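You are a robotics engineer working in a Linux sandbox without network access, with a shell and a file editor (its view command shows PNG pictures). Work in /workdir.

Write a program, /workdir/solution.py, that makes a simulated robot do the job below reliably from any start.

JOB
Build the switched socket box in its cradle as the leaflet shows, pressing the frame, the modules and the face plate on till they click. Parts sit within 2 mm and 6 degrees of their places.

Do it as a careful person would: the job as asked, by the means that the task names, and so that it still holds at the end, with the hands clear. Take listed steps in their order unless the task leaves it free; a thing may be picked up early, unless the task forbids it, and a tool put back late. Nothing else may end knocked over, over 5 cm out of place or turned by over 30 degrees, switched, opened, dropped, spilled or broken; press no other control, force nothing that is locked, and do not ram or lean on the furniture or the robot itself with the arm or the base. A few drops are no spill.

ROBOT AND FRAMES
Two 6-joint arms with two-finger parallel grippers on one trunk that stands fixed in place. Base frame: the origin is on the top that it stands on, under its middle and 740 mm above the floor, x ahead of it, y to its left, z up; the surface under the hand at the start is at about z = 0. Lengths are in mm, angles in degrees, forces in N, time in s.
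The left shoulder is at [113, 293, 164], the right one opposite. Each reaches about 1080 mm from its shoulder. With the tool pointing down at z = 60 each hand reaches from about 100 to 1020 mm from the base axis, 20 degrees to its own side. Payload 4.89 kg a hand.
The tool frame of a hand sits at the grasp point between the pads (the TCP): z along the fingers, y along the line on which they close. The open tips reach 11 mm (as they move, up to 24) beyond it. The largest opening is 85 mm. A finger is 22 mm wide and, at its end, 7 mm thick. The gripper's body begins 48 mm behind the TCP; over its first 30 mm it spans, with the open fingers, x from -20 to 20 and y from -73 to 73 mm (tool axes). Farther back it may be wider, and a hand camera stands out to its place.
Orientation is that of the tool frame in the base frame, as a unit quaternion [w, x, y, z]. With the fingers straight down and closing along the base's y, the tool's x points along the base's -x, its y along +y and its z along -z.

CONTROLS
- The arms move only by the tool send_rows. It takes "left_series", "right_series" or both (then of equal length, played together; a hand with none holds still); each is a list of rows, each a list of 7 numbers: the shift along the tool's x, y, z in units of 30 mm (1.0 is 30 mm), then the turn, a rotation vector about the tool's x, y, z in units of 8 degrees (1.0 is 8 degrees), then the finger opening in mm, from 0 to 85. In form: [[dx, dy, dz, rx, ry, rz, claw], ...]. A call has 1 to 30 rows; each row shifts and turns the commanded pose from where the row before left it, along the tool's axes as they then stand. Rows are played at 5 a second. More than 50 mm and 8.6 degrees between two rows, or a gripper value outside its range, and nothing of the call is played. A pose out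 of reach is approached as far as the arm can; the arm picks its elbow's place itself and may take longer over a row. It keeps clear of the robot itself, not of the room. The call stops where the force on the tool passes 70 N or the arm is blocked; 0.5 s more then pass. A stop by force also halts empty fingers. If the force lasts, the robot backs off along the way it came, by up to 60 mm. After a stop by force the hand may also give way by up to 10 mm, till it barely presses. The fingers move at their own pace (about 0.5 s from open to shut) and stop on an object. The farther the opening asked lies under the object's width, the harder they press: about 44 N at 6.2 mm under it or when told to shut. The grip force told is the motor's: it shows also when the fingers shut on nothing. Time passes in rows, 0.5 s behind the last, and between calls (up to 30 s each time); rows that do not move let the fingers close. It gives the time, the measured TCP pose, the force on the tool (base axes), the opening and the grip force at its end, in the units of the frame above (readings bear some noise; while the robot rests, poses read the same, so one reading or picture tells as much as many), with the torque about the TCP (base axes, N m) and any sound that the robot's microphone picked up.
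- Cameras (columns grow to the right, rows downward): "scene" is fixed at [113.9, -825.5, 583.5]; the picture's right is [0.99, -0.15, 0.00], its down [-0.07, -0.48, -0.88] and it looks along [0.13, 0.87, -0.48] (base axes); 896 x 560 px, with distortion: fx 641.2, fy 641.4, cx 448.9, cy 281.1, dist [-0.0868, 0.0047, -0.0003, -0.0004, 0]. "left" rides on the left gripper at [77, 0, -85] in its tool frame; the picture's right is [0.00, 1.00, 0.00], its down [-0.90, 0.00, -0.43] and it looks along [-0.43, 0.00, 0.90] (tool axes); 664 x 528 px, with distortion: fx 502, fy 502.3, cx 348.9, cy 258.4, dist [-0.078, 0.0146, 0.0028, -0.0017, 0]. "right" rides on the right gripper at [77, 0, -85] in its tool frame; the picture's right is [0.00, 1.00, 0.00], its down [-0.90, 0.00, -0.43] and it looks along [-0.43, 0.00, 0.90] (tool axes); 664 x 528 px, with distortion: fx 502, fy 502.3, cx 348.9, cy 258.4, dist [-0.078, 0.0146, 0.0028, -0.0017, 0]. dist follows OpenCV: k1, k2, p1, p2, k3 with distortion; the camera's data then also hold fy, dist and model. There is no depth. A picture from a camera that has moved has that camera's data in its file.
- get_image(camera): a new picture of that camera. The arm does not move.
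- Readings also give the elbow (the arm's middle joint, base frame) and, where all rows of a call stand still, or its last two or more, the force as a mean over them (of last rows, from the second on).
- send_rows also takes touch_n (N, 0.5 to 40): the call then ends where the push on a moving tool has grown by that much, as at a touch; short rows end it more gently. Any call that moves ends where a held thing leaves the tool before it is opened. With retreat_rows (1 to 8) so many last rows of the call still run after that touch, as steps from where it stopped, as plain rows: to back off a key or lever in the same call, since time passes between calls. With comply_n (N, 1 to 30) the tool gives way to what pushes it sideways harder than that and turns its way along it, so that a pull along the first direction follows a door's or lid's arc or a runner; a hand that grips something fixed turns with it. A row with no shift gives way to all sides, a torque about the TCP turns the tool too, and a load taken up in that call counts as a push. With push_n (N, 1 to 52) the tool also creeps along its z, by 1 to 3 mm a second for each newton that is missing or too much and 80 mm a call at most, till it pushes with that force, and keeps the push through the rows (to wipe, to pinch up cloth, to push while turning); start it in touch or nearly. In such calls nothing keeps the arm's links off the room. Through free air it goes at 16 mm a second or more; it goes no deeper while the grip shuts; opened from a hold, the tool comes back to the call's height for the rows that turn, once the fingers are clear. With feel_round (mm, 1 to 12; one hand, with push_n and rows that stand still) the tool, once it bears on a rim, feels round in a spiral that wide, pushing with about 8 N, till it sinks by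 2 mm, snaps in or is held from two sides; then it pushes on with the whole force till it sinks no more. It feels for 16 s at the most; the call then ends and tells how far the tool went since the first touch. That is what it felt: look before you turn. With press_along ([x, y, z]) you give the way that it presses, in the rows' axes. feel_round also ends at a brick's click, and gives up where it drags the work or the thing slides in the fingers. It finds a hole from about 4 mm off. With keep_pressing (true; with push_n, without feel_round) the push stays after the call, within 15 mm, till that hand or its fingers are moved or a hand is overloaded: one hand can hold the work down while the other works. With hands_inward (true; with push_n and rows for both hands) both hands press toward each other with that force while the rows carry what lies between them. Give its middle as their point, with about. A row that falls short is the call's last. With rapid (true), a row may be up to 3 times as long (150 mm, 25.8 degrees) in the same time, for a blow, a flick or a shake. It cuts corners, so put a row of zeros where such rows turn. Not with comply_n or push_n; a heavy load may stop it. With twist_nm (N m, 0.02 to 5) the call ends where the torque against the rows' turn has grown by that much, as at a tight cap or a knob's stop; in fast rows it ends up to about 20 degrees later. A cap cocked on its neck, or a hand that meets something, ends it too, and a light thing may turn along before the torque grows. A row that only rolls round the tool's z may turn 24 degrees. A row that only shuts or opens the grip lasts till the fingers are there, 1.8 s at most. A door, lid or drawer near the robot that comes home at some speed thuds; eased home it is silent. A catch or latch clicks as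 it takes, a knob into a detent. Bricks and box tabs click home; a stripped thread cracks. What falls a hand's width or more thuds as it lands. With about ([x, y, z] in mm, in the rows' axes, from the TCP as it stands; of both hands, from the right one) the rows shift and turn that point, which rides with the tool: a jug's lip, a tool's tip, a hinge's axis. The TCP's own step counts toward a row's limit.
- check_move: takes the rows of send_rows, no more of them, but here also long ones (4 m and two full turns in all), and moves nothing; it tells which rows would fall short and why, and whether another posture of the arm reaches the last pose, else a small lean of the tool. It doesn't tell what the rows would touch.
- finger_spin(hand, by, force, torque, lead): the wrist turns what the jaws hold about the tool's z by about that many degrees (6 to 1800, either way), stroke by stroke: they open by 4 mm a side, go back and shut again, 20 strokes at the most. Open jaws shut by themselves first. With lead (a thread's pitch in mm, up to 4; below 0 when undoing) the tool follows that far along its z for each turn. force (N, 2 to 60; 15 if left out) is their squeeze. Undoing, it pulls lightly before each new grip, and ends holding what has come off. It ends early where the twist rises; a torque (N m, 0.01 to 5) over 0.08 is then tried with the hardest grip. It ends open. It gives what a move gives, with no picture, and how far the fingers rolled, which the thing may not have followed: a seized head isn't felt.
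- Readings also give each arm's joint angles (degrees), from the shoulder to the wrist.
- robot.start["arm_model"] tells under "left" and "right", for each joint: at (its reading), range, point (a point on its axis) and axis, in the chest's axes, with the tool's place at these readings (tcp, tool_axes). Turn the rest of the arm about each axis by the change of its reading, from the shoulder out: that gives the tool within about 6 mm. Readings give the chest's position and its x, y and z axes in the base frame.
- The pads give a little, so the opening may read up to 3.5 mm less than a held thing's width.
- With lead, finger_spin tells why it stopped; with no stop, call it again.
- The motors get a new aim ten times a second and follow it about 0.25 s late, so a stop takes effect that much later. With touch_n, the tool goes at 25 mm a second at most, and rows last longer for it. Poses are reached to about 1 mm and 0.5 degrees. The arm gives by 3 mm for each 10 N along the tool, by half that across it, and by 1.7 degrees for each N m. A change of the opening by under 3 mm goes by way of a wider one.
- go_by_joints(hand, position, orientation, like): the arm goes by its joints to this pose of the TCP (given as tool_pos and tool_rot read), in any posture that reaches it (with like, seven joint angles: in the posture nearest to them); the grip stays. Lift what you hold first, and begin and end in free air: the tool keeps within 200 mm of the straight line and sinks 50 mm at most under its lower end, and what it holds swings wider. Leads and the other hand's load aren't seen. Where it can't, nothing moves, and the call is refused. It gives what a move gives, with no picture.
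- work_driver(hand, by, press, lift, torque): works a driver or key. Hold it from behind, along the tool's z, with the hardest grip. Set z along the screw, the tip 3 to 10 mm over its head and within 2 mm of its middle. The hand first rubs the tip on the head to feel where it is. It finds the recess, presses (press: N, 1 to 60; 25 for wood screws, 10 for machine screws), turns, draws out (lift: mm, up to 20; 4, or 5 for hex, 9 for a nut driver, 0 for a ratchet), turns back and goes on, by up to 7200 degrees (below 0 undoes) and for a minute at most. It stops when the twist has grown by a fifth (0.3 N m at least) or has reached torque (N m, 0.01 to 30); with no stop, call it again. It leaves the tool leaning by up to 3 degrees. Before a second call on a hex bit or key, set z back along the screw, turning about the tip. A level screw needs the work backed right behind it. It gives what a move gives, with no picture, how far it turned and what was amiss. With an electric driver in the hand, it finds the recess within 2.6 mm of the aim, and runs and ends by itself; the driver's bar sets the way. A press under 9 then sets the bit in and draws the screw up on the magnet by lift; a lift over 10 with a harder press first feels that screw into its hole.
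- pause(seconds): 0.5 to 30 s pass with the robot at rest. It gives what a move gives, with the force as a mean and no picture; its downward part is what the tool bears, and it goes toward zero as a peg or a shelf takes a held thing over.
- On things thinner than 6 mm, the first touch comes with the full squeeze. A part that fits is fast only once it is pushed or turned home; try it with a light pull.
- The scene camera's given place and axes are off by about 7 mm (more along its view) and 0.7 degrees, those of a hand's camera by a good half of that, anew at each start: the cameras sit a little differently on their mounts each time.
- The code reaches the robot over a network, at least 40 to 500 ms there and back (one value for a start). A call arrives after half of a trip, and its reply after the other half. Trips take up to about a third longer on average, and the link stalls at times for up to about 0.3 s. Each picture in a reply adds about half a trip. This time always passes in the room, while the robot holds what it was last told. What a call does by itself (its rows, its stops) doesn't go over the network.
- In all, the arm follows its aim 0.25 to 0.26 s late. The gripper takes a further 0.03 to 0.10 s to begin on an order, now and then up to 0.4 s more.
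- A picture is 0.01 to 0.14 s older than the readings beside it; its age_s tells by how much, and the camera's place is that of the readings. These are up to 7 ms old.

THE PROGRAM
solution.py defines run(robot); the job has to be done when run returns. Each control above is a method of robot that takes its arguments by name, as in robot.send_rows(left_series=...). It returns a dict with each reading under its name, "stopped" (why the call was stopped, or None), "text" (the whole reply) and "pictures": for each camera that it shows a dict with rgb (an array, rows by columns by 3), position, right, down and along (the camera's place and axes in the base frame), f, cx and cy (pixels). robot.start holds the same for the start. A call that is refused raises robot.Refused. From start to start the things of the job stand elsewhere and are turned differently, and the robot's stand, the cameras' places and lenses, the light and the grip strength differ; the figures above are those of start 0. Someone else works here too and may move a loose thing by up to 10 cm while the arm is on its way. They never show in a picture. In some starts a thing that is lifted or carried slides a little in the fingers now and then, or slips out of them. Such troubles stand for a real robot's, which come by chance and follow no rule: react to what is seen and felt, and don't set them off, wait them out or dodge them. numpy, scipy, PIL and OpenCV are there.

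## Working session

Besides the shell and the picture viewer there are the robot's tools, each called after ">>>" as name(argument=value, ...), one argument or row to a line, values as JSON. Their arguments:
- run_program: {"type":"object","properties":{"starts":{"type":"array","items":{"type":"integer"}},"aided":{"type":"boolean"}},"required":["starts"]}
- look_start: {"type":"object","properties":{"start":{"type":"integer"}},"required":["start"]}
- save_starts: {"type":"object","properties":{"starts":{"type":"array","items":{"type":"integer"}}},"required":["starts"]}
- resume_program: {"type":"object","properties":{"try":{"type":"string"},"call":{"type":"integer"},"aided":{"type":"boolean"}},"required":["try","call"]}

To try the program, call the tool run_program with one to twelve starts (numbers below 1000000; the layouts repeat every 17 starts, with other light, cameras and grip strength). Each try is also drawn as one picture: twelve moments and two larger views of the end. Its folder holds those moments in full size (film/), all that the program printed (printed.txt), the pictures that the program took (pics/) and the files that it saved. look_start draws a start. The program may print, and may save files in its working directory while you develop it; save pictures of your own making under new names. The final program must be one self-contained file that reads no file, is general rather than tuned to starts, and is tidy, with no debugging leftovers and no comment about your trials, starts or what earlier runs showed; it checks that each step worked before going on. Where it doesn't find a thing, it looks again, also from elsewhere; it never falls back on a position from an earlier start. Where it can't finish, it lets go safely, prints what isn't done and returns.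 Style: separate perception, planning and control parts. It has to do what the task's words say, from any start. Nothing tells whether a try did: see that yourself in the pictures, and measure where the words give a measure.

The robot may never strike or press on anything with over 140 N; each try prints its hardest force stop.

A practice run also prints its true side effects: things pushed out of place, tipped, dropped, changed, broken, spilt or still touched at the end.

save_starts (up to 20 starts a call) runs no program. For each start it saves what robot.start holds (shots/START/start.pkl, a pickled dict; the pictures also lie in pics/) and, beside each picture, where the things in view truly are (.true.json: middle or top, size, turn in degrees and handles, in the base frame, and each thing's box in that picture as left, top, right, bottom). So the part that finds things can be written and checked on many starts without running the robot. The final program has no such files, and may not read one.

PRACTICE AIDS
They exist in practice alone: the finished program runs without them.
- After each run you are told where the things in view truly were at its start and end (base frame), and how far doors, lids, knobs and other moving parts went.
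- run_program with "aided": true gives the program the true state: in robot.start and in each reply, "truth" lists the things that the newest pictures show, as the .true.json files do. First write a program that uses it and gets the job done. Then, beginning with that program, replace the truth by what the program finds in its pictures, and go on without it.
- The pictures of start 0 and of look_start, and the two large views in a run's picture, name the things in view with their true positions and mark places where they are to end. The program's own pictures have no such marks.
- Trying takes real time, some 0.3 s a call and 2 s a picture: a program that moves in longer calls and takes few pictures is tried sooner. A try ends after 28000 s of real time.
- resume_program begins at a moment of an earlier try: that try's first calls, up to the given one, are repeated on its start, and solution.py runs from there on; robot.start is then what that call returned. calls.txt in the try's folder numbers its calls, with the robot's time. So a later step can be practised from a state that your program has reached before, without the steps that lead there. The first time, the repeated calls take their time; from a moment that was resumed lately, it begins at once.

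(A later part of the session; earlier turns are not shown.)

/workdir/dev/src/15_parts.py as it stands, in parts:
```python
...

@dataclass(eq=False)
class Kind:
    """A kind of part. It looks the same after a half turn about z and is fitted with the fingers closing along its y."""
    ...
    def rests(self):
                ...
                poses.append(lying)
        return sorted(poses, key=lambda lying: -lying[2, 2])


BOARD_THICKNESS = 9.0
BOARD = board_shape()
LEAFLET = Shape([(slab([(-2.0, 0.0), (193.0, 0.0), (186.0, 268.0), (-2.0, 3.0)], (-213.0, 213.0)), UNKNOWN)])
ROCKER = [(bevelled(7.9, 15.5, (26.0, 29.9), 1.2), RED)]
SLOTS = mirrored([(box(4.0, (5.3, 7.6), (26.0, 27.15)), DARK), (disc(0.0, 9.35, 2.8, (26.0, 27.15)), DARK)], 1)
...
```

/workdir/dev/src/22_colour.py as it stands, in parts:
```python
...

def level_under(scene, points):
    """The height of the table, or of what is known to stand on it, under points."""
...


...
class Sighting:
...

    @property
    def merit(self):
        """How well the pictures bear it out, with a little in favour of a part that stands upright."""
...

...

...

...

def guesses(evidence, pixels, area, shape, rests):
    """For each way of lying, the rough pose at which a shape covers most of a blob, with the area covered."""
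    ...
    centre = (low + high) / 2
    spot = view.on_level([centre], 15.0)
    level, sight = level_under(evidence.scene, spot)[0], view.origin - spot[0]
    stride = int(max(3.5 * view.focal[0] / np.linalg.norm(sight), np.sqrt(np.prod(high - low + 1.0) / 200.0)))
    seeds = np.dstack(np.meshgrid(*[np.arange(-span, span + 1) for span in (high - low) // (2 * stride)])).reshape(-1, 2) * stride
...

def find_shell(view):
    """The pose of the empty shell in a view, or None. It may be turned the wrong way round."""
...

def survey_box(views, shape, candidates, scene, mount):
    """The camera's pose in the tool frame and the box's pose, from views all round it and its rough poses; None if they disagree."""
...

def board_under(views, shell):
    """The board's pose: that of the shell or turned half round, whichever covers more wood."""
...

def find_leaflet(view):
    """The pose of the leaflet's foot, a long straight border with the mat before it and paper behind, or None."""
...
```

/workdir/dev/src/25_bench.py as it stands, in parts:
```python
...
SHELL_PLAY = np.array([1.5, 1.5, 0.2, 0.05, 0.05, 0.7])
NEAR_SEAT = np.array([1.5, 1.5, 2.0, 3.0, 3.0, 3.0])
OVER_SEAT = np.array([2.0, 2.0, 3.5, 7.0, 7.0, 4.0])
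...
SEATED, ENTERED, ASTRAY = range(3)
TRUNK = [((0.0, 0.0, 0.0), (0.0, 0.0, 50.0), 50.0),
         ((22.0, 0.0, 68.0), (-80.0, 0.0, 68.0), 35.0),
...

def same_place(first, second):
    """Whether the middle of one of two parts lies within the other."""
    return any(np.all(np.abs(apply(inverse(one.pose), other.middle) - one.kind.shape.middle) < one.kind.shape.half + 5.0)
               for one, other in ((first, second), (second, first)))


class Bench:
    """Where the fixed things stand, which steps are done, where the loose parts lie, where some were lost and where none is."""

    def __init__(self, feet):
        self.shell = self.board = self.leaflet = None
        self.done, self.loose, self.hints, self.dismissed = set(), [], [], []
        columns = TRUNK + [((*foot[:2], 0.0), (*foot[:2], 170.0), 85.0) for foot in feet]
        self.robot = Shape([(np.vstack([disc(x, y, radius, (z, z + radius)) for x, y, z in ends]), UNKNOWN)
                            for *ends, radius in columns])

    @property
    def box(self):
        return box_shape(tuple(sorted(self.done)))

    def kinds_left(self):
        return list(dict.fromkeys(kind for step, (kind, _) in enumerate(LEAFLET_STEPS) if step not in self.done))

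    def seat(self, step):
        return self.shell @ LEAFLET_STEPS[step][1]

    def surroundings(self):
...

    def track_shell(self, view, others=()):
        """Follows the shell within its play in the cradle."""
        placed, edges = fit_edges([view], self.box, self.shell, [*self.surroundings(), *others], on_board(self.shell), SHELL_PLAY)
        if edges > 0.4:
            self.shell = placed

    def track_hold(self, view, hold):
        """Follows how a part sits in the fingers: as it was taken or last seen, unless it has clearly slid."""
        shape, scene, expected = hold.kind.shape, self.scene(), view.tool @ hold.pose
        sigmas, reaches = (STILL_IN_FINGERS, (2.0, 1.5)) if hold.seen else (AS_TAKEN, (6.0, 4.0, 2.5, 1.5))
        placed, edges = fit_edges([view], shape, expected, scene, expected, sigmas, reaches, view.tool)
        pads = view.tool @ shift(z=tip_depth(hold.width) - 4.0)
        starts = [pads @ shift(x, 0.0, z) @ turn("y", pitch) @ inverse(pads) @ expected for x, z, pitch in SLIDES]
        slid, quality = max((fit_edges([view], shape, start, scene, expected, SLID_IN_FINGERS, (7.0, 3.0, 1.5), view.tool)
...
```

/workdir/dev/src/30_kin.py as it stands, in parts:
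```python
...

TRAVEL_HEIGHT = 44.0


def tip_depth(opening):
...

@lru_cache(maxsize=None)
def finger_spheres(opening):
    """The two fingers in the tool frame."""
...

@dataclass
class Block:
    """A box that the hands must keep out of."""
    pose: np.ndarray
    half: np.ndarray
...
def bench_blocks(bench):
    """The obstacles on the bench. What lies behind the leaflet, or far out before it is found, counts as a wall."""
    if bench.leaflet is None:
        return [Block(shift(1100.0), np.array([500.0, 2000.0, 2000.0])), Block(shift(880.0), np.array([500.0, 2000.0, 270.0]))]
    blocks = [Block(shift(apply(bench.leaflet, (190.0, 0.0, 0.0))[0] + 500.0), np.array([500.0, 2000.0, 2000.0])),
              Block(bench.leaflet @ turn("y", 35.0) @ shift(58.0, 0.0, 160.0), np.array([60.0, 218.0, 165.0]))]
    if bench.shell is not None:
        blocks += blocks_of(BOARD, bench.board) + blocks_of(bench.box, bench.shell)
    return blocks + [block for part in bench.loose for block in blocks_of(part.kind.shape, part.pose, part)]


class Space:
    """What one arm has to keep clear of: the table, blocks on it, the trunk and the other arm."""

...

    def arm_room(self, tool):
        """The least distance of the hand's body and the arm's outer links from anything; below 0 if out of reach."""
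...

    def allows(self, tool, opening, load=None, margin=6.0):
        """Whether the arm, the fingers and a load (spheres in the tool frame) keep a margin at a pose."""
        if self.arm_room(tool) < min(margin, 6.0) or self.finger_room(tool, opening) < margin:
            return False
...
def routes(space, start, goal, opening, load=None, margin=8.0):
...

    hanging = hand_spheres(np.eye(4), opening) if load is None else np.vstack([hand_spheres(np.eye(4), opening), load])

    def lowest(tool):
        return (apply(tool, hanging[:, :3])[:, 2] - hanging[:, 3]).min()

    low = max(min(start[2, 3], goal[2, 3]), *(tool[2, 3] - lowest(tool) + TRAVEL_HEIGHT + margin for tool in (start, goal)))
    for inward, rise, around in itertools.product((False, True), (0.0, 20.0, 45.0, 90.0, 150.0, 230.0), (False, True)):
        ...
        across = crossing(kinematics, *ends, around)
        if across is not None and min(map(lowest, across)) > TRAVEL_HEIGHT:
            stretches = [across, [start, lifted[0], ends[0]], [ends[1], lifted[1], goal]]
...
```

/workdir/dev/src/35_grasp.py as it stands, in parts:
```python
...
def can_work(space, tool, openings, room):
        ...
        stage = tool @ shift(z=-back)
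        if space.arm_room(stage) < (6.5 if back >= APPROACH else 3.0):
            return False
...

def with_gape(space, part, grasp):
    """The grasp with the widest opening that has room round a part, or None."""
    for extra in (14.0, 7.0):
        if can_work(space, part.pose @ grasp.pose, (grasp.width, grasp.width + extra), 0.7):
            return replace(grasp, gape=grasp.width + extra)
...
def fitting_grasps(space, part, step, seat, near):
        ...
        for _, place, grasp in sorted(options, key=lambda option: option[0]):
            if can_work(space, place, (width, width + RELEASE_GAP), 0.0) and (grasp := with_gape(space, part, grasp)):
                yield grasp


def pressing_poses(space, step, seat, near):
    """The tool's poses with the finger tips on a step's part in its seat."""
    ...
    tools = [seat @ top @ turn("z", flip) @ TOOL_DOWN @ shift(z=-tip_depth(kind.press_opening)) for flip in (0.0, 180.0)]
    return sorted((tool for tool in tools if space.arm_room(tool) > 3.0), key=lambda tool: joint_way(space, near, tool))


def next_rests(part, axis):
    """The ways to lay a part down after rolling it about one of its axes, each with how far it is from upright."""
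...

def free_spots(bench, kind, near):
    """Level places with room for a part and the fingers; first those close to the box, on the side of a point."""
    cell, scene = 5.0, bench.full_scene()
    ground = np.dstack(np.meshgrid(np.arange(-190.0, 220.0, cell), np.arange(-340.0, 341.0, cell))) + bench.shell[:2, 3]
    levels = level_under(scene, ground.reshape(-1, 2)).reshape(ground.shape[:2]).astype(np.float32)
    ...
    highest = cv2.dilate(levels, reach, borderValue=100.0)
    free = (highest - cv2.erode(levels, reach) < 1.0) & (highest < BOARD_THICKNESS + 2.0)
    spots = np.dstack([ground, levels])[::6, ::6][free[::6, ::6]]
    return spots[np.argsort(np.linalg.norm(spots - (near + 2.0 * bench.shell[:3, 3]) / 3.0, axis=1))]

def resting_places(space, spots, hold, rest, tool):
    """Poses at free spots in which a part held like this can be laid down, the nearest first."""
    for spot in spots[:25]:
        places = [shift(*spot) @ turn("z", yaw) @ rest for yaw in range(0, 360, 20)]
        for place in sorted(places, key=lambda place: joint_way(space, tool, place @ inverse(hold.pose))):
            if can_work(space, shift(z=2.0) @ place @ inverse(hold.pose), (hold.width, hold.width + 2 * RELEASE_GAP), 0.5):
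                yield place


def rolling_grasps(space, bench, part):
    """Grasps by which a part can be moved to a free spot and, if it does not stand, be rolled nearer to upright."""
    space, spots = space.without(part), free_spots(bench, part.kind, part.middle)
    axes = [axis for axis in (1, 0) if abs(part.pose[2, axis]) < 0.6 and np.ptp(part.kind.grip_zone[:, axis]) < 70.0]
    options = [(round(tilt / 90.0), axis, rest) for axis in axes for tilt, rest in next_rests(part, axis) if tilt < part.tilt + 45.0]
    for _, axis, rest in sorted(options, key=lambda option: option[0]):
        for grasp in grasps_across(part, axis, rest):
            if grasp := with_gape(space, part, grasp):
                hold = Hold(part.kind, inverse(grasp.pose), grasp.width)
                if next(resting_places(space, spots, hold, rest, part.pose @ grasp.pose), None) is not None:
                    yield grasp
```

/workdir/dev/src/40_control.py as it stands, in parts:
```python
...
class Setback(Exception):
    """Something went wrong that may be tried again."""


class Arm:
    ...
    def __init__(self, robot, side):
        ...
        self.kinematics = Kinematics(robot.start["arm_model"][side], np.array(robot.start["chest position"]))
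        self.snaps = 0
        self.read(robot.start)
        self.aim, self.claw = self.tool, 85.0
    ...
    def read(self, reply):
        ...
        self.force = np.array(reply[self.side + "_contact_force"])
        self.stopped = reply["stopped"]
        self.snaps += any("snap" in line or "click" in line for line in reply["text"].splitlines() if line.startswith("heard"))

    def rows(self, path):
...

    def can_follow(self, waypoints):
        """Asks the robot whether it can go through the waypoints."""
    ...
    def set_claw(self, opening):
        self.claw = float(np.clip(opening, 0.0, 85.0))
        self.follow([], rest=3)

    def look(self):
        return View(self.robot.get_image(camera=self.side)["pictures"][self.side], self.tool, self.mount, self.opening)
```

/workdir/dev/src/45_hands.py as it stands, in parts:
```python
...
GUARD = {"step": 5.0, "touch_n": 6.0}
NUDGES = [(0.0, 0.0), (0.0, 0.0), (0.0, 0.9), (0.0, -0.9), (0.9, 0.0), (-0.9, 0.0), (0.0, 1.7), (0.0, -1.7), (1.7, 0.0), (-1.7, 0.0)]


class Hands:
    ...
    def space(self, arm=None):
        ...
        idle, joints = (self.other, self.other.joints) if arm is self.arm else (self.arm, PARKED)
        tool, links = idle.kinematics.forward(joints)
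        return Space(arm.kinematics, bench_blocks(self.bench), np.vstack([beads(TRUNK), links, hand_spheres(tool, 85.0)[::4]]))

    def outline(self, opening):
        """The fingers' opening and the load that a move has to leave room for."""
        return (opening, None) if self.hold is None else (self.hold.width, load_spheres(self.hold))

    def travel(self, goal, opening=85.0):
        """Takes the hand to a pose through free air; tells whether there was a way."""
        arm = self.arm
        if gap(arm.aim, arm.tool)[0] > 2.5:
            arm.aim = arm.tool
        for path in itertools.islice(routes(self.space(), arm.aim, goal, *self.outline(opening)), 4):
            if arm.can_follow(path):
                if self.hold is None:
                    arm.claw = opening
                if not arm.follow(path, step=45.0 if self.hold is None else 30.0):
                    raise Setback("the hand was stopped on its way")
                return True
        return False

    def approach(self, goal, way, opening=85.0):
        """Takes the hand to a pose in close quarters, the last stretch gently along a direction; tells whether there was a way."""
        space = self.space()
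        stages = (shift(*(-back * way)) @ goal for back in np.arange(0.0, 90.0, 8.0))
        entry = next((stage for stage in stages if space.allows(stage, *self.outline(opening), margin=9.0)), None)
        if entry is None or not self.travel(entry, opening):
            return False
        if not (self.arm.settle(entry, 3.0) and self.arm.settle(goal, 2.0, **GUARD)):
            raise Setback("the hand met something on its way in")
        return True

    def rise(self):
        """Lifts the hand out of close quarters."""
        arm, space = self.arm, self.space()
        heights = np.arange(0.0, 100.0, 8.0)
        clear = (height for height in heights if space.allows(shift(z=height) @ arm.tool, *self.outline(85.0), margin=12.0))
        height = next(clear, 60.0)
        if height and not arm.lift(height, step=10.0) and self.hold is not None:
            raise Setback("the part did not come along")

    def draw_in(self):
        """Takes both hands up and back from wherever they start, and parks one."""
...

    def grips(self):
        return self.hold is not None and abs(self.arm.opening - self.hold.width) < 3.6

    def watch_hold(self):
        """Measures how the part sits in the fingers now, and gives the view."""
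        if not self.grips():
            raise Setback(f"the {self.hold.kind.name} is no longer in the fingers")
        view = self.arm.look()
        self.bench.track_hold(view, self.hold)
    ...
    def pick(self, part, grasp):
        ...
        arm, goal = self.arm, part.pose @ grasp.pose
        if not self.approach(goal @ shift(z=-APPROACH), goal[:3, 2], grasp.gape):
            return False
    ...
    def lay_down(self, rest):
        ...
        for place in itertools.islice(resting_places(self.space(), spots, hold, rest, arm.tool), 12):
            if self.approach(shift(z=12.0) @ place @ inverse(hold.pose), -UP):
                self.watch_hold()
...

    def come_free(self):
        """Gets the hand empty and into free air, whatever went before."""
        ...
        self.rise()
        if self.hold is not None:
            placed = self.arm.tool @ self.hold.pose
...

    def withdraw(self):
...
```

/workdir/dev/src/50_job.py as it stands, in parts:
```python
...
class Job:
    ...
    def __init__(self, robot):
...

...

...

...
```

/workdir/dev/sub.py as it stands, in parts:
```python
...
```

View /workdir/start0/pics/000_scene.png

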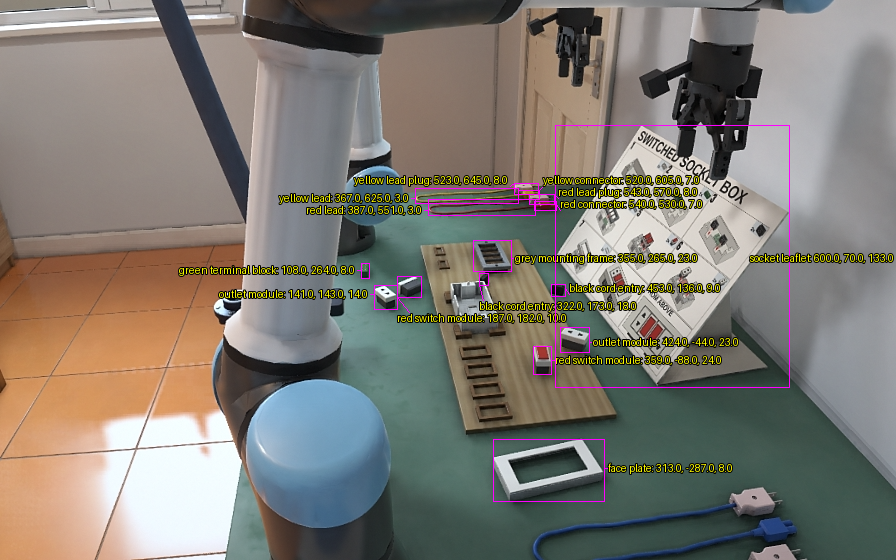

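```bash
cd /workdir/runs; python3 - <<'E'
import re,glob,numpy as np
H=[];S=[]
for f in sorted(glob.glob('013*/log.txt')):
    k=None
    for l in open(f):
        m=re.search(r'fetch (\d)',l)
        if m:k=int(m.group(1))
        m=re.search(r'hold V(\d+) q([\d.]+)/([\d.]+)',l)
        if m:H.append((max(float(m.group(2)),float(m.group(3))),k,f[9:12],m.group(1),l.strip()[-70:]))
        m=re.search(r'shell V(\d+) q([\d.]+)',l)
        if m:S.append((float(m.group(2)),k,f[9:12],m.group(1)))
for k in range(9):
    print(k,'hold',np.percentile([h[0] for h in H if h[1]==k],[0,5,25,50]).round(2),'shell',np.percentile([h[0] for h in S if h[1]==k],[0,5,25,50]).round(2))
print(*sorted(H)[:8],sep='\n'); print(sorted(S)[:30])
E
grep -h "left the tool" 013*/log.txt | cut -c1-220
```

```text
0 hold [0.48 0.54 0.66 0.72] shell [0.69 0.7  0.74 0.76]
1 hold [0.4  0.44 0.52 0.57] shell [0.57 0.58 0.66 0.7 ]
2 hold [0.45 0.52 0.59 0.64] shell [0.51 0.6  0.62 0.66]
3 hold [0.49 0.56 0.66 0.72] shell [0.39 0.47 0.55 0.62]
4 hold [0.67 0.69 0.74 0.79] shell [0.57 0.58 0.64 0.66]
5 hold [0.36 0.53 0.73 0.79] shell [0.61 0.62 0.66 0.68]
6 hold [0.62 0.7  0.75 0.79] shell [0.08 0.08 0.09 0.11]
7 hold [0.23 0.73 0.78 0.82] shell [0.53 0.55 0.59 0.66]
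8 hold [0.59 0.6  0.64 0.68] shell [0.55 0.57 0.64 0.66]
(0.23, 7, '113', '365', '.8 -0.1 14.1] pitch83.2 h-40.7 TRUE  err[ 0.  -0.6 -0.1] yaw-47 tilt85')
(0.36, 5, '112', '450', '  0.1 15.4] pitch-83.1 h-177.9 TRUE  err[-0.6 -0.4 -0.7] yaw178 tilt84')
(0.4, 1, '104', '101', '0.5 -0.2 24.3] pitch-0.1 h-89.3 TRUE  err[ 0.1  0.3 -1.6] yaw-89 tilt1')
(0.41, 1, '108', '115', '0.   0.2 24. ] pitch-0.1 h-89.9 TRUE  err[-0.5  0.5 -0. ] yaw-90 tilt1')
(0.44, 1, '104', '103', '0.5 -0.2 24.3] pitch-0.1 h-89.7 TRUE  err[-0.2  0.4 -1.2] yaw-90 tilt1')
(0.44, 1, '107', '90', '[-4.1  0.  25.3] pitch0.1 h-90.2 TRUE  err[-0.5  0.4  0.2] yaw90 tilt0')
(0.44, 1, '108', '206', '[-0.   0.1 24.8] pitch0.0 h-89.6 TRUE  err[-0.2  0.5 -0. ] yaw91 tilt2')
(0.45, 1, '108', '175', '2 -0.  24.2] pitch-0.3 h-100.1 TRUE  err[ 0.3  1.6 -1. ] yaw-100 tilt0')
[(0.08, 6, '106', '355'), (0.08, 6, '106', '456'), (0.09, 6, '106', '395'), (0.09, 6, '106', '439'), (0.09, 6, '106', '476'), (0.09, 6, '106', '479'), (0.09, 6, '106', '482'), (0.09, 6, '106', '496'), (0.1, 6, '106', '294'), (0.1, 6, '106', '297'), (0.1, 6, '106', '442'), (0.11, 6, '106', '300'), (0.11, 6, '106', '315'), (0.11, 6, '106', '375'), (0.11, 6, '106', '381'), (0.11, 6, '106', '436'), (0.12, 6, '106', '334'), (0.12, 6, '106', '337'), (0.12, 6, '106', '340'), (0.12, 6, '106', '378'), (0.39, 3, '108', '280'), (0.46, 6, '102', '306'), (0.51, 2, '102', '143'), (0.51, 3, '118', '214'), (0.52, 3, '118', '217'), (0.52, 6, '118', '302'), (0.53, 2, '102', '147'), (0.53, 7, '102', '357'), (0.54, 3, '112', '374'), (0.54, 6, '118', '308')]
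 182   258       ! stopped in row 4 (right hand): the held thing left the tool; the commanded pose is now the [] [348.0, 243.2, 78.3] [-0.1, 0.6, -0.1] 41.3
 329   592       ! stopped in row 19 (right hand): the held thing left the tool; the commanded pose is now th [] [321.4, -157.6, 103.5] [-0.2, -0.9, 0.3] 28.0
 100   160       ! stopped in row 19 (right hand): the held thing left the tool; the commanded pose is now th [] [289.8, -42.5, 91.0] [0.3, 1.5, 0.3] 0.2
 247   393       ! stopped in row 23 (left hand): the held thing left the tool; the commanded pose is now the [] [270.7, -120.0, 107.8] [0.3, 0.7, 0.7] 28.3
 110   185        ! stopped in row 14 (right hand): the held thing left the tool; the commanded pose is now th [] [276.1, -38.3, 99.4] [-0.1, -0.1, -0.7] 22.3
 194   330       ! stopped in row 10 (right hand): the held thing left the tool; the commanded pose is now th [] [131.0, -18.5, 92.1] [-0.4, -0.6, 0.3] 0.1
 422   656       ! stopped in row 7 (right hand): the held thing left the tool; the commanded pose is now the [] [147.1, 60.4, 116.4] [-0.3, 0.0, -0.9] 28.3
```

```bash
cd /workdir/dev; cp -r src /workdir/dev/src_013; cat > /tmp/e1.py <<'E'
import sys; sys.path.insert(0,'/workdir/dev')
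from sub import *
# ---- parts
sub('15','''        return sorted(poses, key=lambda lying: -lying[2, 2])
''','''        return sorted(poses, key=lambda lying: -lying[2, 2])

    @cached_property
    def ways_to_lie(self):
        """The rests, with those on a side both ways round."""
        return self.rests + [rest @ turn("z", 180.0) for rest in self.rests if abs(rest[2, 2]) < 0.99]
''')
# ---- colours
between('22','def level_under(scene, points):','@dataclass(eq=False)\nclass Sighting','''def level_under(scene, points, ceiling=300.0):
    """The height of the table, or of what is known to stand on it and ends below a ceiling, under points."""
    heights = np.zeros(len(points))
    for shape, placed in scene:
        above = apply(inverse(placed), np.c_[points[:, :2], np.full(len(points), ceiling)])
        heights = np.maximum(heights, ceiling - shape.cast(above, np.tile(-placed[2, :3], (len(points), 1)))[0])
    return heights


def support_level(scene, points, height):
    """The level on which a part rests whose middle is at about this height over these points."""
    return np.percentile(level_under(scene, points, max(height + 2.0, LOW_FIXTURES)), 80, method="lower")


def set_down(scene, shape, placed, origin):
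    """The pose moved along the line of sight from an origin till the shape rests on the scene."""
    middle = apply(placed, shape.middle)
    footprint = middle + 0.75 * (apply(placed, shape.sample(100)[0]) - middle)
    rise = support_level(scene, footprint, middle[2]) - apply(placed, shape.corners)[:, 2].min()
    return shift(*(rise * (origin - middle) / (origin - middle)[2])) @ placed


def spot_before(view, scene, pixel):
    """The point on a pixel's line of sight that lies a little before the known scene."""
    ray = view.rays([pixel])
    behind = min(cast(scene, view.origin, ray)[0][0], np.linalg.norm(view.on_level([pixel], 0.0) - view.origin))
    return view.origin + (behind - 10.0) * ray[0]


''')
sub('22','''    spot = view.on_level([centre], 15.0)
    level, sight = level_under(evidence.scene, spot)[0], view.origin - spot[0]
''','''    spot = spot_before(view, evidence.scene, centre)
    level = support_level(evidence.scene, spot + box(4.0, 4.0, 0.0), spot[2]) if fixed_level is None else fixed_level
    sight = view.origin - spot
''')
sub('22','def guesses(evidence, pixels, area, shape, rests):','def guesses(evidence, pixels, area, shape, rests, fixed_level=None):')
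between('22','def find_shell(view):','def survey_box','''def find_box(view, shape):
    """The pose of the shell, with what is in it, in a view, or None. It may be turned the wrong way round."""
    evidence, kind, sightings = Evidence(view, []), Kind("box", shape), []
    for pixels, area in blobs(evidence):
        if 4000.0 < area < 25000.0:
            for _, placed in guesses(evidence, pixels, area, shape, [shift(z=BOARD_THICKNESS)]):
                sightings += [measure([evidence], kind, placed @ turn("z", flip), np.array([4.0, 4.0, 5.0, 0.4, 0.4, 5.0]))
                              for flip in (0.0, 180.0)]
    best = max(sightings, key=lambda sighting: sighting.clarity, default=None)
    return best.pose if best is not None and best.clarity > 1.3 else None


''')
sub('22',' if fixed_level is None else fixed_level','')
sub('22',', fixed_level=None','')
between('22','def board_under(views, shell):','def find_leaflet','''def board_turn(views, shell):
    """The board's pose in the shell's frame: the same or turned half round, whichever covers more wood."""
    def wood(turned):
        points = apply(shell @ turned, [(x, y, 0.0) for x in range(-270, 280, 20) for y in range(-50, 150, 10)])
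        seen = [(view, pixels[view.inside(pixels)].astype(int)) for view in views for pixels in [view.project(points)]]
        return sum(view.fits[WOOD, pixels[:, 1], pixels[:, 0]].sum() for view, pixels in seen)

    return max((np.eye(4), turn("z", 180.0)), key=wood)


''')
sub('15','BOARD_THICKNESS = 9.0\n','BOARD_THICKNESS = 9.0\nLOW_FIXTURES = 21.0\n')
# ---- bench
between('25','TRUNK = [','\n\n@dataclass\nclass Hold','''TRUNK = [((0.0, 0.0, 0.0), (0.0, 0.0, 45.0), 55.0),
         ((48.0, 0.0, 90.0), (-80.0, 0.0, 90.0), 36.0),
         ((0.0, 0.0, 50.0), (-200.0, 0.0, 1000.0), 30.0)]
''')
sub('25','NEAR_SEAT =','BOARD_PUSHED = np.array([8.0, 8.0, 0.2, 0.05, 0.05, 3.0])\nNEAR_SEAT =')
between('25','def same_place(first, second):','    @property\n    def box','''def same_place(first, second):
    """Whether two sightings exclude each other. A small part that is clearly seen may lie within a big one."""
    small, big = sorted(part.kind.shape.half.max() for part in (first, second))
    if big > 2.5 * small and min(first.edges, second.edges) > CLEAR_EDGES:
        return False
    return any(np.all(np.abs(apply(inverse(one.pose), other.middle) - one.kind.shape.middle) < one.kind.shape.half + 5.0)
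               for one, other in ((first, second), (second, first)))


class Bench:
    """Where the fixed things stand, how far the steps are, where the loose parts lie, where some were lost and where none is."""

    def __init__(self, feet):
        self.shell = self.board_turn = self.leaflet = None
        self.located = False
        self.begun, self.done = set(), set()
        self.loose, self.hints, self.dismissed = [], [], []
        columns = TRUNK + [((*foot[:2], 0.0), (*foot[:2], 200.0), 85.0) for foot in feet]
        self.robot = Shape([(np.vstack([disc(x, y, radius, (max(z - radius / 2, 0.0), z + radius / 2)) for x, y, z in ends]), UNKNOWN)
                            for *ends, radius in columns])

    @property
    def board(self):
        return None if self.board_turn is None else on_board(self.shell) @ self.board_turn

''')
between('25','    def track_shell(self, view, others=()):','    def track_hold','''    def track_shell(self, view, others=()):
        """Follows the shell within its play in the cradle, or a small push of the board; tells whether it was seen."""
        scene = [*self.surroundings(), *others]
        placed, edges = fit_edges([view], self.box, self.shell, scene, on_board(self.shell), SHELL_PLAY)
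        if edges < CLEAR_EDGES:
            rough = fit_colours([Evidence(view, scene)], self.box, on_board(self.shell), BOARD_PUSHED)
            pushed = fit_edges([view], self.box, rough, scene, on_board(rough), SHELL_PLAY)
            placed, edges = max((placed, edges), pushed, key=lambda fit: fit[1])
        if edges > 0.33:
            self.shell = placed
        return edges > 0.33

''')
# ---- kinematics
sub('30','TRAVEL_HEIGHT = 44.0\n','TRAVEL_HEIGHT = 44.0\nBETWEEN_ARMS = 16.0\n')
sub('30','''    if bench.shell is not None:
        blocks += blocks_of(BOARD, bench.board) + blocks_of(bench.box, bench.shell)
''','''    if bench.board is not None:
        blocks += blocks_of(BOARD, bench.board) + blocks_of(bench.box, bench.shell)
    for step in bench.begun - bench.done:
        kind = LEAFLET_STEPS[step][0]
        blocks.append(Block(bench.seat(step) @ shift(*kind.shape.middle), kind.shape.half + kind.lead_in * UP))
''')
between('30','    def arm_room(self, tool):','    def allows','''    def arm_room(self, tool, opening):
        """The least distance of the hand's body and the wrist from the bench, and of the arm from the robot; below 0 if out of reach."""
        angles = self.kinematics.joints(tool)
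        if angles is None:
            return -100.0
        links, index = self.kinematics.forward(angles)[1], self.kinematics.link_index
        body = np.vstack([carried(tool, HAND_SPHERES), links[index >= 5]])
        hand = np.vstack([body, carried(tool, finger_spheres(opening)[::3])])
        return min(self.room(body), sphere_gap(np.vstack([hand, links[index >= 2]]), self.robot_spheres),
                   sphere_gap(hand, links[index < 3]) - BETWEEN_ARMS)

''')
sub('30','if self.arm_room(tool) < min(margin, 6.0)','if self.arm_room(tool, opening) < min(margin, 6.0)')
sub('30','@lru_cache(maxsize=None)\ndef finger_spheres','@lru_cache(maxsize=64)\ndef finger_spheres')
# ---- grasps
sub('35','if space.arm_room(stage) <','if space.arm_room(stage, max(openings)) <')
sub('35','''def with_gape(space, part, grasp):
    """The grasp with the widest opening that has room round a part, or None."""
    for extra in (14.0, 7.0):
        if can_work(space, part.pose @ grasp.pose,''','''def with_gape(space, placed, grasp):
    """The grasp with the widest opening that has room round a part at a pose, or None."""
    for extra in (14.0, 7.0):
        if can_work(space, placed @ grasp.pose,''')
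sub('35','(grasp := with_gape(space, part, grasp)):\n                yield grasp\n\n\ndef pressing','(grasp := with_gape(space, part.pose, grasp)):\n                yield grasp\n\n\ndef pressing')
sub('35','''    return sorted((tool for tool in tools if space.arm_room(tool) > 3.0), key=lambda tool: joint_way(space, near, tool))''',
'''    tools = [tool for tool in tools if space.arm_room(tool, kind.press_opening) > 3.0]
    return sorted(tools, key=lambda tool: joint_way(space, near, tool))''')
between('35','def next_rests(part, axis):','def free_spots','''def rolls(kind, placed):
    """The axes across which a part can be held, each with a way to lay it down as it lies or nearer to upright, the best first."""
    options = []
    for axis, rest in itertools.product((1, 0, 2), kind.ways_to_lie):
        level = abs(placed[2, axis]) < 0.6 and abs(rest[2, axis]) < 0.15
        farthest = 125.0 if rest[2, 2] > placed[2, 2] + 0.5 else 60.0
        if level and kind.shape.half[axis] < 35.0 and angle_between(rest[2, :3], placed[2, :3]) < farthest:
            options.append((axis, rest))
    return sorted(options, key=lambda option: -round(option[1][2, 2]))


def pinches(shape, axes):
    """Places for the finger tips in a frame whose y is the closing line, with the width held and the area touched at each."""
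    points, areas, materials = shape.skin
    points, areas = apply(inverse(axes), points), areas @ axes[:3, 1]
    nearest = points[np.abs(points[:, 0]) < 15.0, 2].min()
    tips = np.dstack(np.meshgrid(np.arange(-12.0, 12.1, 3.0), 0.0, nearest + np.arange(3.0, 23.0))).reshape(3, -1).T
    reaches, touched = [], []
    for sign in (1.0, -1.0):
        face = sign * areas > 0.1
        covered = (np.abs(points[face, 0] - tips[:, :1]) < 11.0) & (points[face, 2] < tips[:, 2:])
        heights = np.where(covered, sign * points[face, 1], -100.0)
        reaches.append(heights.max(axis=1))
        worth = np.where(materials[face] == RED, -1000.0, sign * areas[face])
        touched.append((covered & (heights > reaches[-1][:, None] - 0.4)) @ worth)
    tips[:, 1] = (reaches[0] - reaches[1]) / 2
    return tips, reaches[0] + reaches[1], np.minimum(*touched)


def grasps_across(kind, placed, axis, rest):
    """Grasps across one of a part's axes that keep the hand off the surface as it lies now and as it is to lie, firmest first."""
    direction, options = np.eye(3)[axis], []
    lying = [shift(z=-apply(placed, kind.shape.corners)[:, 2].min()) @ placed, rest]
    downs = [unit(-way[2, :3] * (1.0 - direction)) for way in lying]
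    for tilt in np.arange(-56.0, 57.0, 7.0):
        along = twist(np.r_[0.0, 0.0, 0.0, tilt * direction])[:3, :3] @ unit(downs[0] + downs[1])
        if max(angle_between(along, down) for down in downs) > 67.0:
            continue
        axes = pose(np.array([np.cross(direction, along), direction, along]).T, kind.shape.middle)
        tips, widths, areas = pinches(kind.shape, axes)
        corners = np.array([apply(way @ axes, tips + (x, 0.0, 0.0))[:, 2] for way in lying for x in (-11.0, 11.0)])
        usable = (areas > 25.0) & (corners.min(axis=0) > 1.3)
        for slide in np.unique(tips[:, 0]):
            for i, flip in itertools.product(np.flatnonzero(usable & (tips[:, 0] == slide))[::-4], (0.0, 180.0)):
                tool = axes @ shift(*tips[i]) @ turn("z", flip) @ shift(z=-tip_depth(widths[i]))
                if min(lowest(way @ tool, HAND_SPHERES) for way in lying) > 6.0:
                    options.append((min(areas[i], 200.0) - 1.5 * abs(tilt) - abs(slide), Grasp(tool, round(widths[i], 1), rest=rest)))
    return [grasp for _, grasp in sorted(options, key=lambda option: -option[0])]


''')
sub('35','''    free = (highest - cv2.erode(levels, reach) < 1.0) & (highest < BOARD_THICKNESS + 2.0)
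''','''    free = (highest - cv2.erode(levels, reach) < 1.0) & (highest < BOARD_THICKNESS + 2.0) & (ground[..., 0] > 130.0)
''')
between('35','def resting_places(space, spots, hold, rest, tool):',None,'''def resting_places(space, spots, hold, rest, tool):
    """Poses at free spots in which a part held like this can be laid down and be taken up again, the nearest first."""
    next_grasps = [grasp for roll in rolls(hold.kind, rest)[:1] for grasp in grasps_across(hold.kind, rest, *roll)[:16]]
    for spot in spots[:25]:
        places = [shift(*spot) @ turn("z", yaw) @ rest for yaw in range(0, 360, 20)]
        for place in sorted(places, key=lambda place: joint_way(space, tool, place @ inverse(hold.pose))):
            if can_work(space, shift(z=2.0) @ place @ inverse(hold.pose), (hold.width, hold.width + 2 * RELEASE_GAP), 0.5):
                if any(with_gape(space, place, grasp) for grasp in next_grasps):
                    yield place


def rolling_grasps(space, bench, part):
    """Grasps by which a part can be moved to a free spot and, if it does not stand, be rolled nearer to upright."""
    space, spots = space.without(part), free_spots(bench, part.kind, part.middle)
    for axis, rest in rolls(part.kind, part.pose):
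        roomy = (with_gape(space, part.pose, grasp) for grasp in grasps_across(part.kind, part.pose, axis, rest))
        for grasp in itertools.islice(filter(None, roomy), 30):
            hold = Hold(part.kind, inverse(grasp.pose), grasp.width)
            if next(resting_places(space, spots, hold, rest, part.pose @ grasp.pose), None) is not None:
                yield grasp
''')
sub('30','''    def lowest(tool):
        return (apply(tool, hanging[:, :3])[:, 2] - hanging[:, 3]).min()

    low = max(min(start[2, 3], goal[2, 3]), *(tool[2, 3] - lowest(tool) +''','''    low = max(min(start[2, 3], goal[2, 3]), *(tool[2, 3] - lowest(tool, hanging) +''')
sub('30','finger_spheres(opening), load])\n\n    low' if 0 else 'opening), load])\n\n    low','opening), load])\n    low')
sub('30','min(map(lowest, across)) > TRAVEL_HEIGHT','min(lowest(tool, hanging) for tool in across) > TRAVEL_HEIGHT')
sub('30','''@lru_cache(maxsize=64)
def finger_spheres''','''def lowest(frame, spheres):
    return (apply(frame, spheres[:, :3])[:, 2] - spheres[:, 3]).min()


@lru_cache(maxsize=64)
def finger_spheres''')
sub('35','tips = np.dstack(np.meshgrid(np.arange(-12.0, 12.1, 3.0), 0.0, nearest + np.arange(3.0, 23.0))).reshape(3, -1).T',
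 'tips = np.array([(x, 0.0, nearest + depth) for x in range(-12, 13, 3) for depth in range(3, 23)])')
# ---- control
sub('40','''    """Something went wrong that may be tried again."""
''','''    """Something went wrong that may be tried again."""
''')
sub('40','''    def can_follow(self, waypoints):''','''    def go_back(self, waypoints):
        """Returns to the first of the waypoints from where the hand was stopped between them."""
        path = subdivide([waypoints[0], *waypoints], 20.0, 4.0)
        reached = min(range(len(path)), key=lambda i: sum(gap(path[i], self.tool)), default=0)
        self.follow(path[:reached][::-1] + waypoints[:1])

    def feel_for_opening(self):
        """Presses down lightly and feels round in a small spiral till the held part sinks in."""
        rows, down = self.rows([self.aim] * 5), [*map(float, -self.aim[2, :3])]
        self.read(self.robot.send_rows(**{self.side + "_series": rows}, push_n=10.0, feel_round=2.5, press_along=down))
        self.aim = self.tool

    def can_follow(self, waypoints):''')
E
python3 /tmp/e1.py && grep -n "subdivide" -A8 src/30_kin.py | head -30
```

```text
208:def subdivide(waypoints, step, angle):
209-    """The poses after the first, with more put in so that none lies farther than a step from the last."""
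210-    path = []
211-    for start, end in zip(waypoints, waypoints[1:]):
212-        distance, turning = gap(start, end)
213-        count = int(np.ceil(max(distance / step, turning / angle) - 1e-6))
214-        path += [blend(start, end, (i + 1) / count) for i in range(count)]
215-    return path
216-
--
248:        stages = subdivide(path, 12.0 if min(tool[2, 3] for tool in path) < 140.0 else 30.0, 8.0)
249-        middle = [tool for tool in stages if min(gap(tool, start)[0], gap(tool, goal)[0]) > 14.0]
250-        return all(space.allows(tool, opening, load, margin) for i in (3, 1, 2, 0) for tool in middle[i::4])
251-
252-    hanging = hand_spheres(np.eye(4), opening) if load is None else np.vstack([hand_spheres(np.eye(4), opening), load])
253-    low = max(min(start[2, 3], goal[2, 3]), *(tool[2, 3] - lowest(tool, hanging) + TRAVEL_HEIGHT + margin for tool in (start, goal)))
254-    for inward, rise, around in itertools.product((False, True), (0.0, 20.0, 45.0, 90.0, 150.0, 230.0), (False, True)):
255-        lifted = [shift(z=max(low + rise - tool[2, 3], 0.0)) @ tool for tool in (start, goal)]
256-        ends = [drawn_in(kinematics, tool) for tool in lifted] if inward else lifted
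```

```bash
cd /workdir/dev; cat > /tmp/e2.py <<'E'
import sys; sys.path.insert(0,'/workdir/dev')
from sub import *
sub('40','subdivide([waypoints[0], *waypoints], 20.0, 4.0)','subdivide(waypoints, 20.0, 4.0)')
sub('35','(ground[..., 0] > 130.0)','(np.linalg.norm(ground, axis=2) > 160.0)')
sub('35','np.arange(-190.0, 220.0, cell), np.arange(-340.0, 341.0, cell))) + bench.shell[:2, 3]','np.arange(-10.0, 520.0, cell), np.arange(-480.0, 481.0, cell)))')
sub('45','''NUDGES = [(0.0, 0.0), (0.0, 0.0), (0.0, 0.9), (0.0, -0.9), (0.9, 0.0), (-0.9, 0.0), (0.0, 1.7), (0.0, -1.7), (1.7, 0.0), (-1.7, 0.0)]
''','')
between('45','        tool, links = idle.kinematics.forward(joints)','    def draw_in','''        tool, links = idle.kinematics.forward(joints)
        spheres = np.vstack([links, hand_spheres(tool, 85.0)[::4]]) + (0.0, 0.0, 0.0, BETWEEN_ARMS)
        return Space(arm.kinematics, bench_blocks(self.bench), np.vstack([beads(TRUNK), spheres]))

    def outline(self, opening):
        """The fingers' opening and the load that a move has to leave room for."""
        return (opening, None) if self.hold is None else (self.hold.width, load_spheres(self.hold))

    def grips(self):
        return self.hold is not None and abs(self.arm.opening - self.hold.width) < 3.6 and not self.arm.lost_hold

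    def check_hold(self):
        if self.hold is not None and not self.grips():
            raise Setback(f"the {self.hold.kind.name} has slipped out of the fingers")

    def travel(self, goal, opening=85.0, onward=()):
        """Takes the hand to a pose through free air, if it could go on from there through more poses; tells whether it got there."""
        arm = self.arm
        if gap(arm.aim, arm.tool)[0] > 2.5:
            arm.aim = arm.tool
        if self.hold is None:
            arm.claw = opening
        for path in itertools.islice(routes(self.space(), arm.aim, goal, *self.outline(opening)), 4):
            if arm.can_follow([*path, *onward]):
                if arm.follow(path, step=45.0 if self.hold is None else 30.0):
                    return True
                self.check_hold()
                arm.go_back(path)
                break
        return False

    def approach(self, goal, way, short, opening=85.0):
        """Takes the hand toward a pose in close quarters, at last gently along a direction, and stops short; tells if there was a way."""
        space = self.space()
        stages = [shift(*(-back * way)) @ goal for back in short + np.arange(0.0, 90.0, 8.0)]
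        entry = next((stage for stage in stages if space.allows(stage, *self.outline(opening), margin=9.0)), None)
        if entry is None or not self.travel(entry, opening, [goal]):
            return False
        if not (self.arm.settle(entry, 3.0) and self.arm.settle(stages[0], 2.0, **GUARD)):
            self.check_hold()
            raise Setback("the hand met something on its way in")
        return True

    def rise(self):
        """Lifts the hand out of close quarters, or else draws it back, till the fingers have room to open."""
        arm, space = self.arm, self.space()
        outlines = [self.outline(opening) for opening in (round(arm.opening), 85.0)]
        moves = (shift(*(distance * way)) for way in (UP, -arm.tool[:3, 2]) for distance in np.arange(0.0, 100.0, 8.0))
        clear = (move for move in moves if all(space.allows(move @ arm.tool, *outline, margin=12.0) for outline in outlines))
        move = next(clear, shift(z=60.0))
        if move[:3, 3].any() and not arm.follow([move @ arm.aim], step=10.0) and self.hold is not None:
            self.check_hold()
            raise Setback(f"the {self.hold.kind.name} did not come along")

''')
between('45','    def grips(self):\n        return self.hold is not None and abs(self.arm.opening - self.hold.width) < 3.6\n','        view = self.arm.look()','''    def watch_hold(self):
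        """Measures how the part sits in the fingers now, and gives the view."""
        self.check_hold()
''')
sub('45','self.approach(goal @ shift(z=-APPROACH), goal[:3, 2], grasp.gape)','self.approach(goal, goal[:3, 2], APPROACH, grasp.gape)')
between('45','            if self.approach(shift(z=12.0) @ place','    def come_free','''            if self.approach(place @ inverse(hold.pose), -UP, 12.0):
                self.watch_hold()
                arm.lift(-20.0, step=1.5, touch_n=3.0)
                self.bench.note(Sighting(hold.kind, place, 0.5, 0.5, 1.0, 0.0))
                return self.let_go(2 * RELEASE_GAP)
        raise Setback(f"there is no place to lay the {hold.kind.name}")

    def over_seat(self, step, height):
        """The tool's pose with the held part at a height over a step's seat."""
        return self.bench.seat(step) @ shift(z=height) @ inverse(self.hold.pose)

    def height_over_seat(self, step):
        return self.arm.tool[2, 3] - self.over_seat(step, 0.0)[2, 3]

    def line_up(self, step, height):
        """Brings the held part to a height over its seat and corrects by sight till it stands there."""
        arm = self.arm
        for _ in range(3):
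            free = arm.settle(self.over_seat(step, height), 1.0, **GUARD)
            if not free:
                self.check_hold()
                arm.lift(4.0)
            self.watch_box()
            if free and gap(self.over_seat(step, height), arm.tool)[0] < 2.0:
                break
        if not arm.settle(self.over_seat(step, height), **GUARD):
            self.check_hold()
            raise Setback(f"something is in the way of the {self.hold.kind.name}")

    def watch_box(self):
        """Measures both the held part and the box under it."""
        view = self.watch_hold()
        if not self.bench.track_shell(view, [(self.hold.kind.shape, view.tool @ self.hold.pose)]):
            self.bench.located = False
            raise Setback("the box no longer stands where it was")

    def insert(self, step):
        """Puts the held part into a step's seat and presses it on; tells whether it clicked."""
        arm, kind, snaps = self.arm, self.hold.kind, self.arm.snaps

        def entered():
            return arm.snaps > snaps or self.height_over_seat(step) < kind.entered

        if not self.approach(self.over_seat(step, 0.0), -UP, kind.lead_in + HOVER):
            raise Setback(f"there is no way to the box with the {kind.name}")
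        self.bench.begun.add(step)
        self.watch_box()
        for attempt in range(4):
            self.line_up(step, kind.lead_in + 3.5)
            arm.lift(-kind.lead_in - 8.0, step=2.0, touch_n=5.0)
            if attempt and not entered():
                self.check_hold()
                arm.feel_for_opening()
            if entered():
                break
            self.check_hold()
            arm.lift(kind.lead_in + 3.5 - self.height_over_seat(step), step=4.0)
        else:
            raise Setback(f"the {kind.name} does not go into its place")
        if kind.snaps and self.grips():
            arm.lift(-7.0 - self.height_over_seat(step), step=1.5, touch_n=16.0)
        self.let_go(RELEASE_GAP)
        return arm.snaps > snaps

    def press(self, step):
        """Presses a part that lies in its place home with the finger tips; tells whether it clicked or went all the way."""
        arm, kind, snaps = self.arm, LEAFLET_STEPS[step][0], self.arm.snaps
        for goal in pressing_poses(self.space(), step, self.bench.seat(step), arm.tool):
            if self.approach(goal, -UP, kind.lead_in + 6.0, kind.press_opening):
                arm.settle(shift(z=kind.lead_in + 6.0) @ goal, 0.8, **GUARD)
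                touched = not arm.go(shift(z=-12.0) @ goal, step=1.5, touch_n=26.0 if kind.snaps else 8.0)
                home = arm.snaps > snaps or touched and abs(arm.tool[2, 3] - goal[2, 3]) < 1.2
                self.rise()
                return home
        raise Setback(f"there is no way to press on the {kind.name}")

''')
between('45','        if self.hold is not None:\n            placed = self.arm.tool @ self.hold.pose','    def withdraw','''        if self.hold is not None:
            placed = self.watch_hold().tool @ self.hold.pose
            self.lay_down(min(self.hold.kind.ways_to_lie, key=lambda rest: angle_between(rest[2, :3], placed[2, :3])))

''')
sub('40','''        self.stopped = reply["stopped"]
''','''        self.stopped = reply["stopped"]
        self.lost_hold |= "left the tool" in str(self.stopped)
''')
sub('40','        self.snaps = 0\n','        self.snaps, self.lost_hold = 0, False\n')
sub('40','''        self.claw = float(np.clip(opening, 0.0, 85.0))
        self.follow([], rest=3)
''','''        self.claw = float(np.clip(opening, 0.0, 85.0))
        self.follow([], rest=3)
        self.lost_hold = False
''')
# ---- job
sub('50','        self.begun = set()\n','        self.missed, self.vain_searches = [], 0\n')
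between('50','        if self.bench.shell is None:\n            self.get_bearings()','    def seek','''        if not self.bench.located:
            self.get_bearings()
        self.calibrate_once()
        while (step := self.next_step()) is not None:
            if step in self.bench.begun:
                self.secure(step)
            elif LEAFLET_STEPS[step][0] is not FRAME or self.inner_parts_in_place(step):
                self.fetch(step)
                if self.hands.insert(step):
                    self.bench.done.add(step)

''')
between('50','        bench.leaflet = self.seek(find_leaflet','    def calibrate(self','''        if bench.leaflet is None:
            bench.leaflet = self.seek(find_leaflet, [((440.0, y, 0.0), 480.0) for y in (0.0, 180.0, -180.0)])
        shell = self.seek(lambda view: find_box(view, bench.box), [((280.0, 0.0, 0.0), 380.0)] + OVERVIEW)
        if shell is None:
            raise Setback("the back shell is not to be seen")
        bench.board_turn = None
        views = self.calibrate([shell, shell @ turn("z", 180.0)])
        bench.board_turn, bench.located = board_turn(views, bench.shell), True
        self.seek(bench.take_in, OVERVIEW)

''')
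E
python3 /tmp/e2.py; sed -n '/def locate/,$p' src/50_job.py | head -5
```

```text
    def locate(self, kind):
        """A part of a kind, or a lying module that may be one, as it is seen from close by."""
        bench = self.bench
        for _ in range(10):
            spots = [(hint, 300.0) for hint in reversed(bench.hints)] + OVERVIEW + COMBING
```

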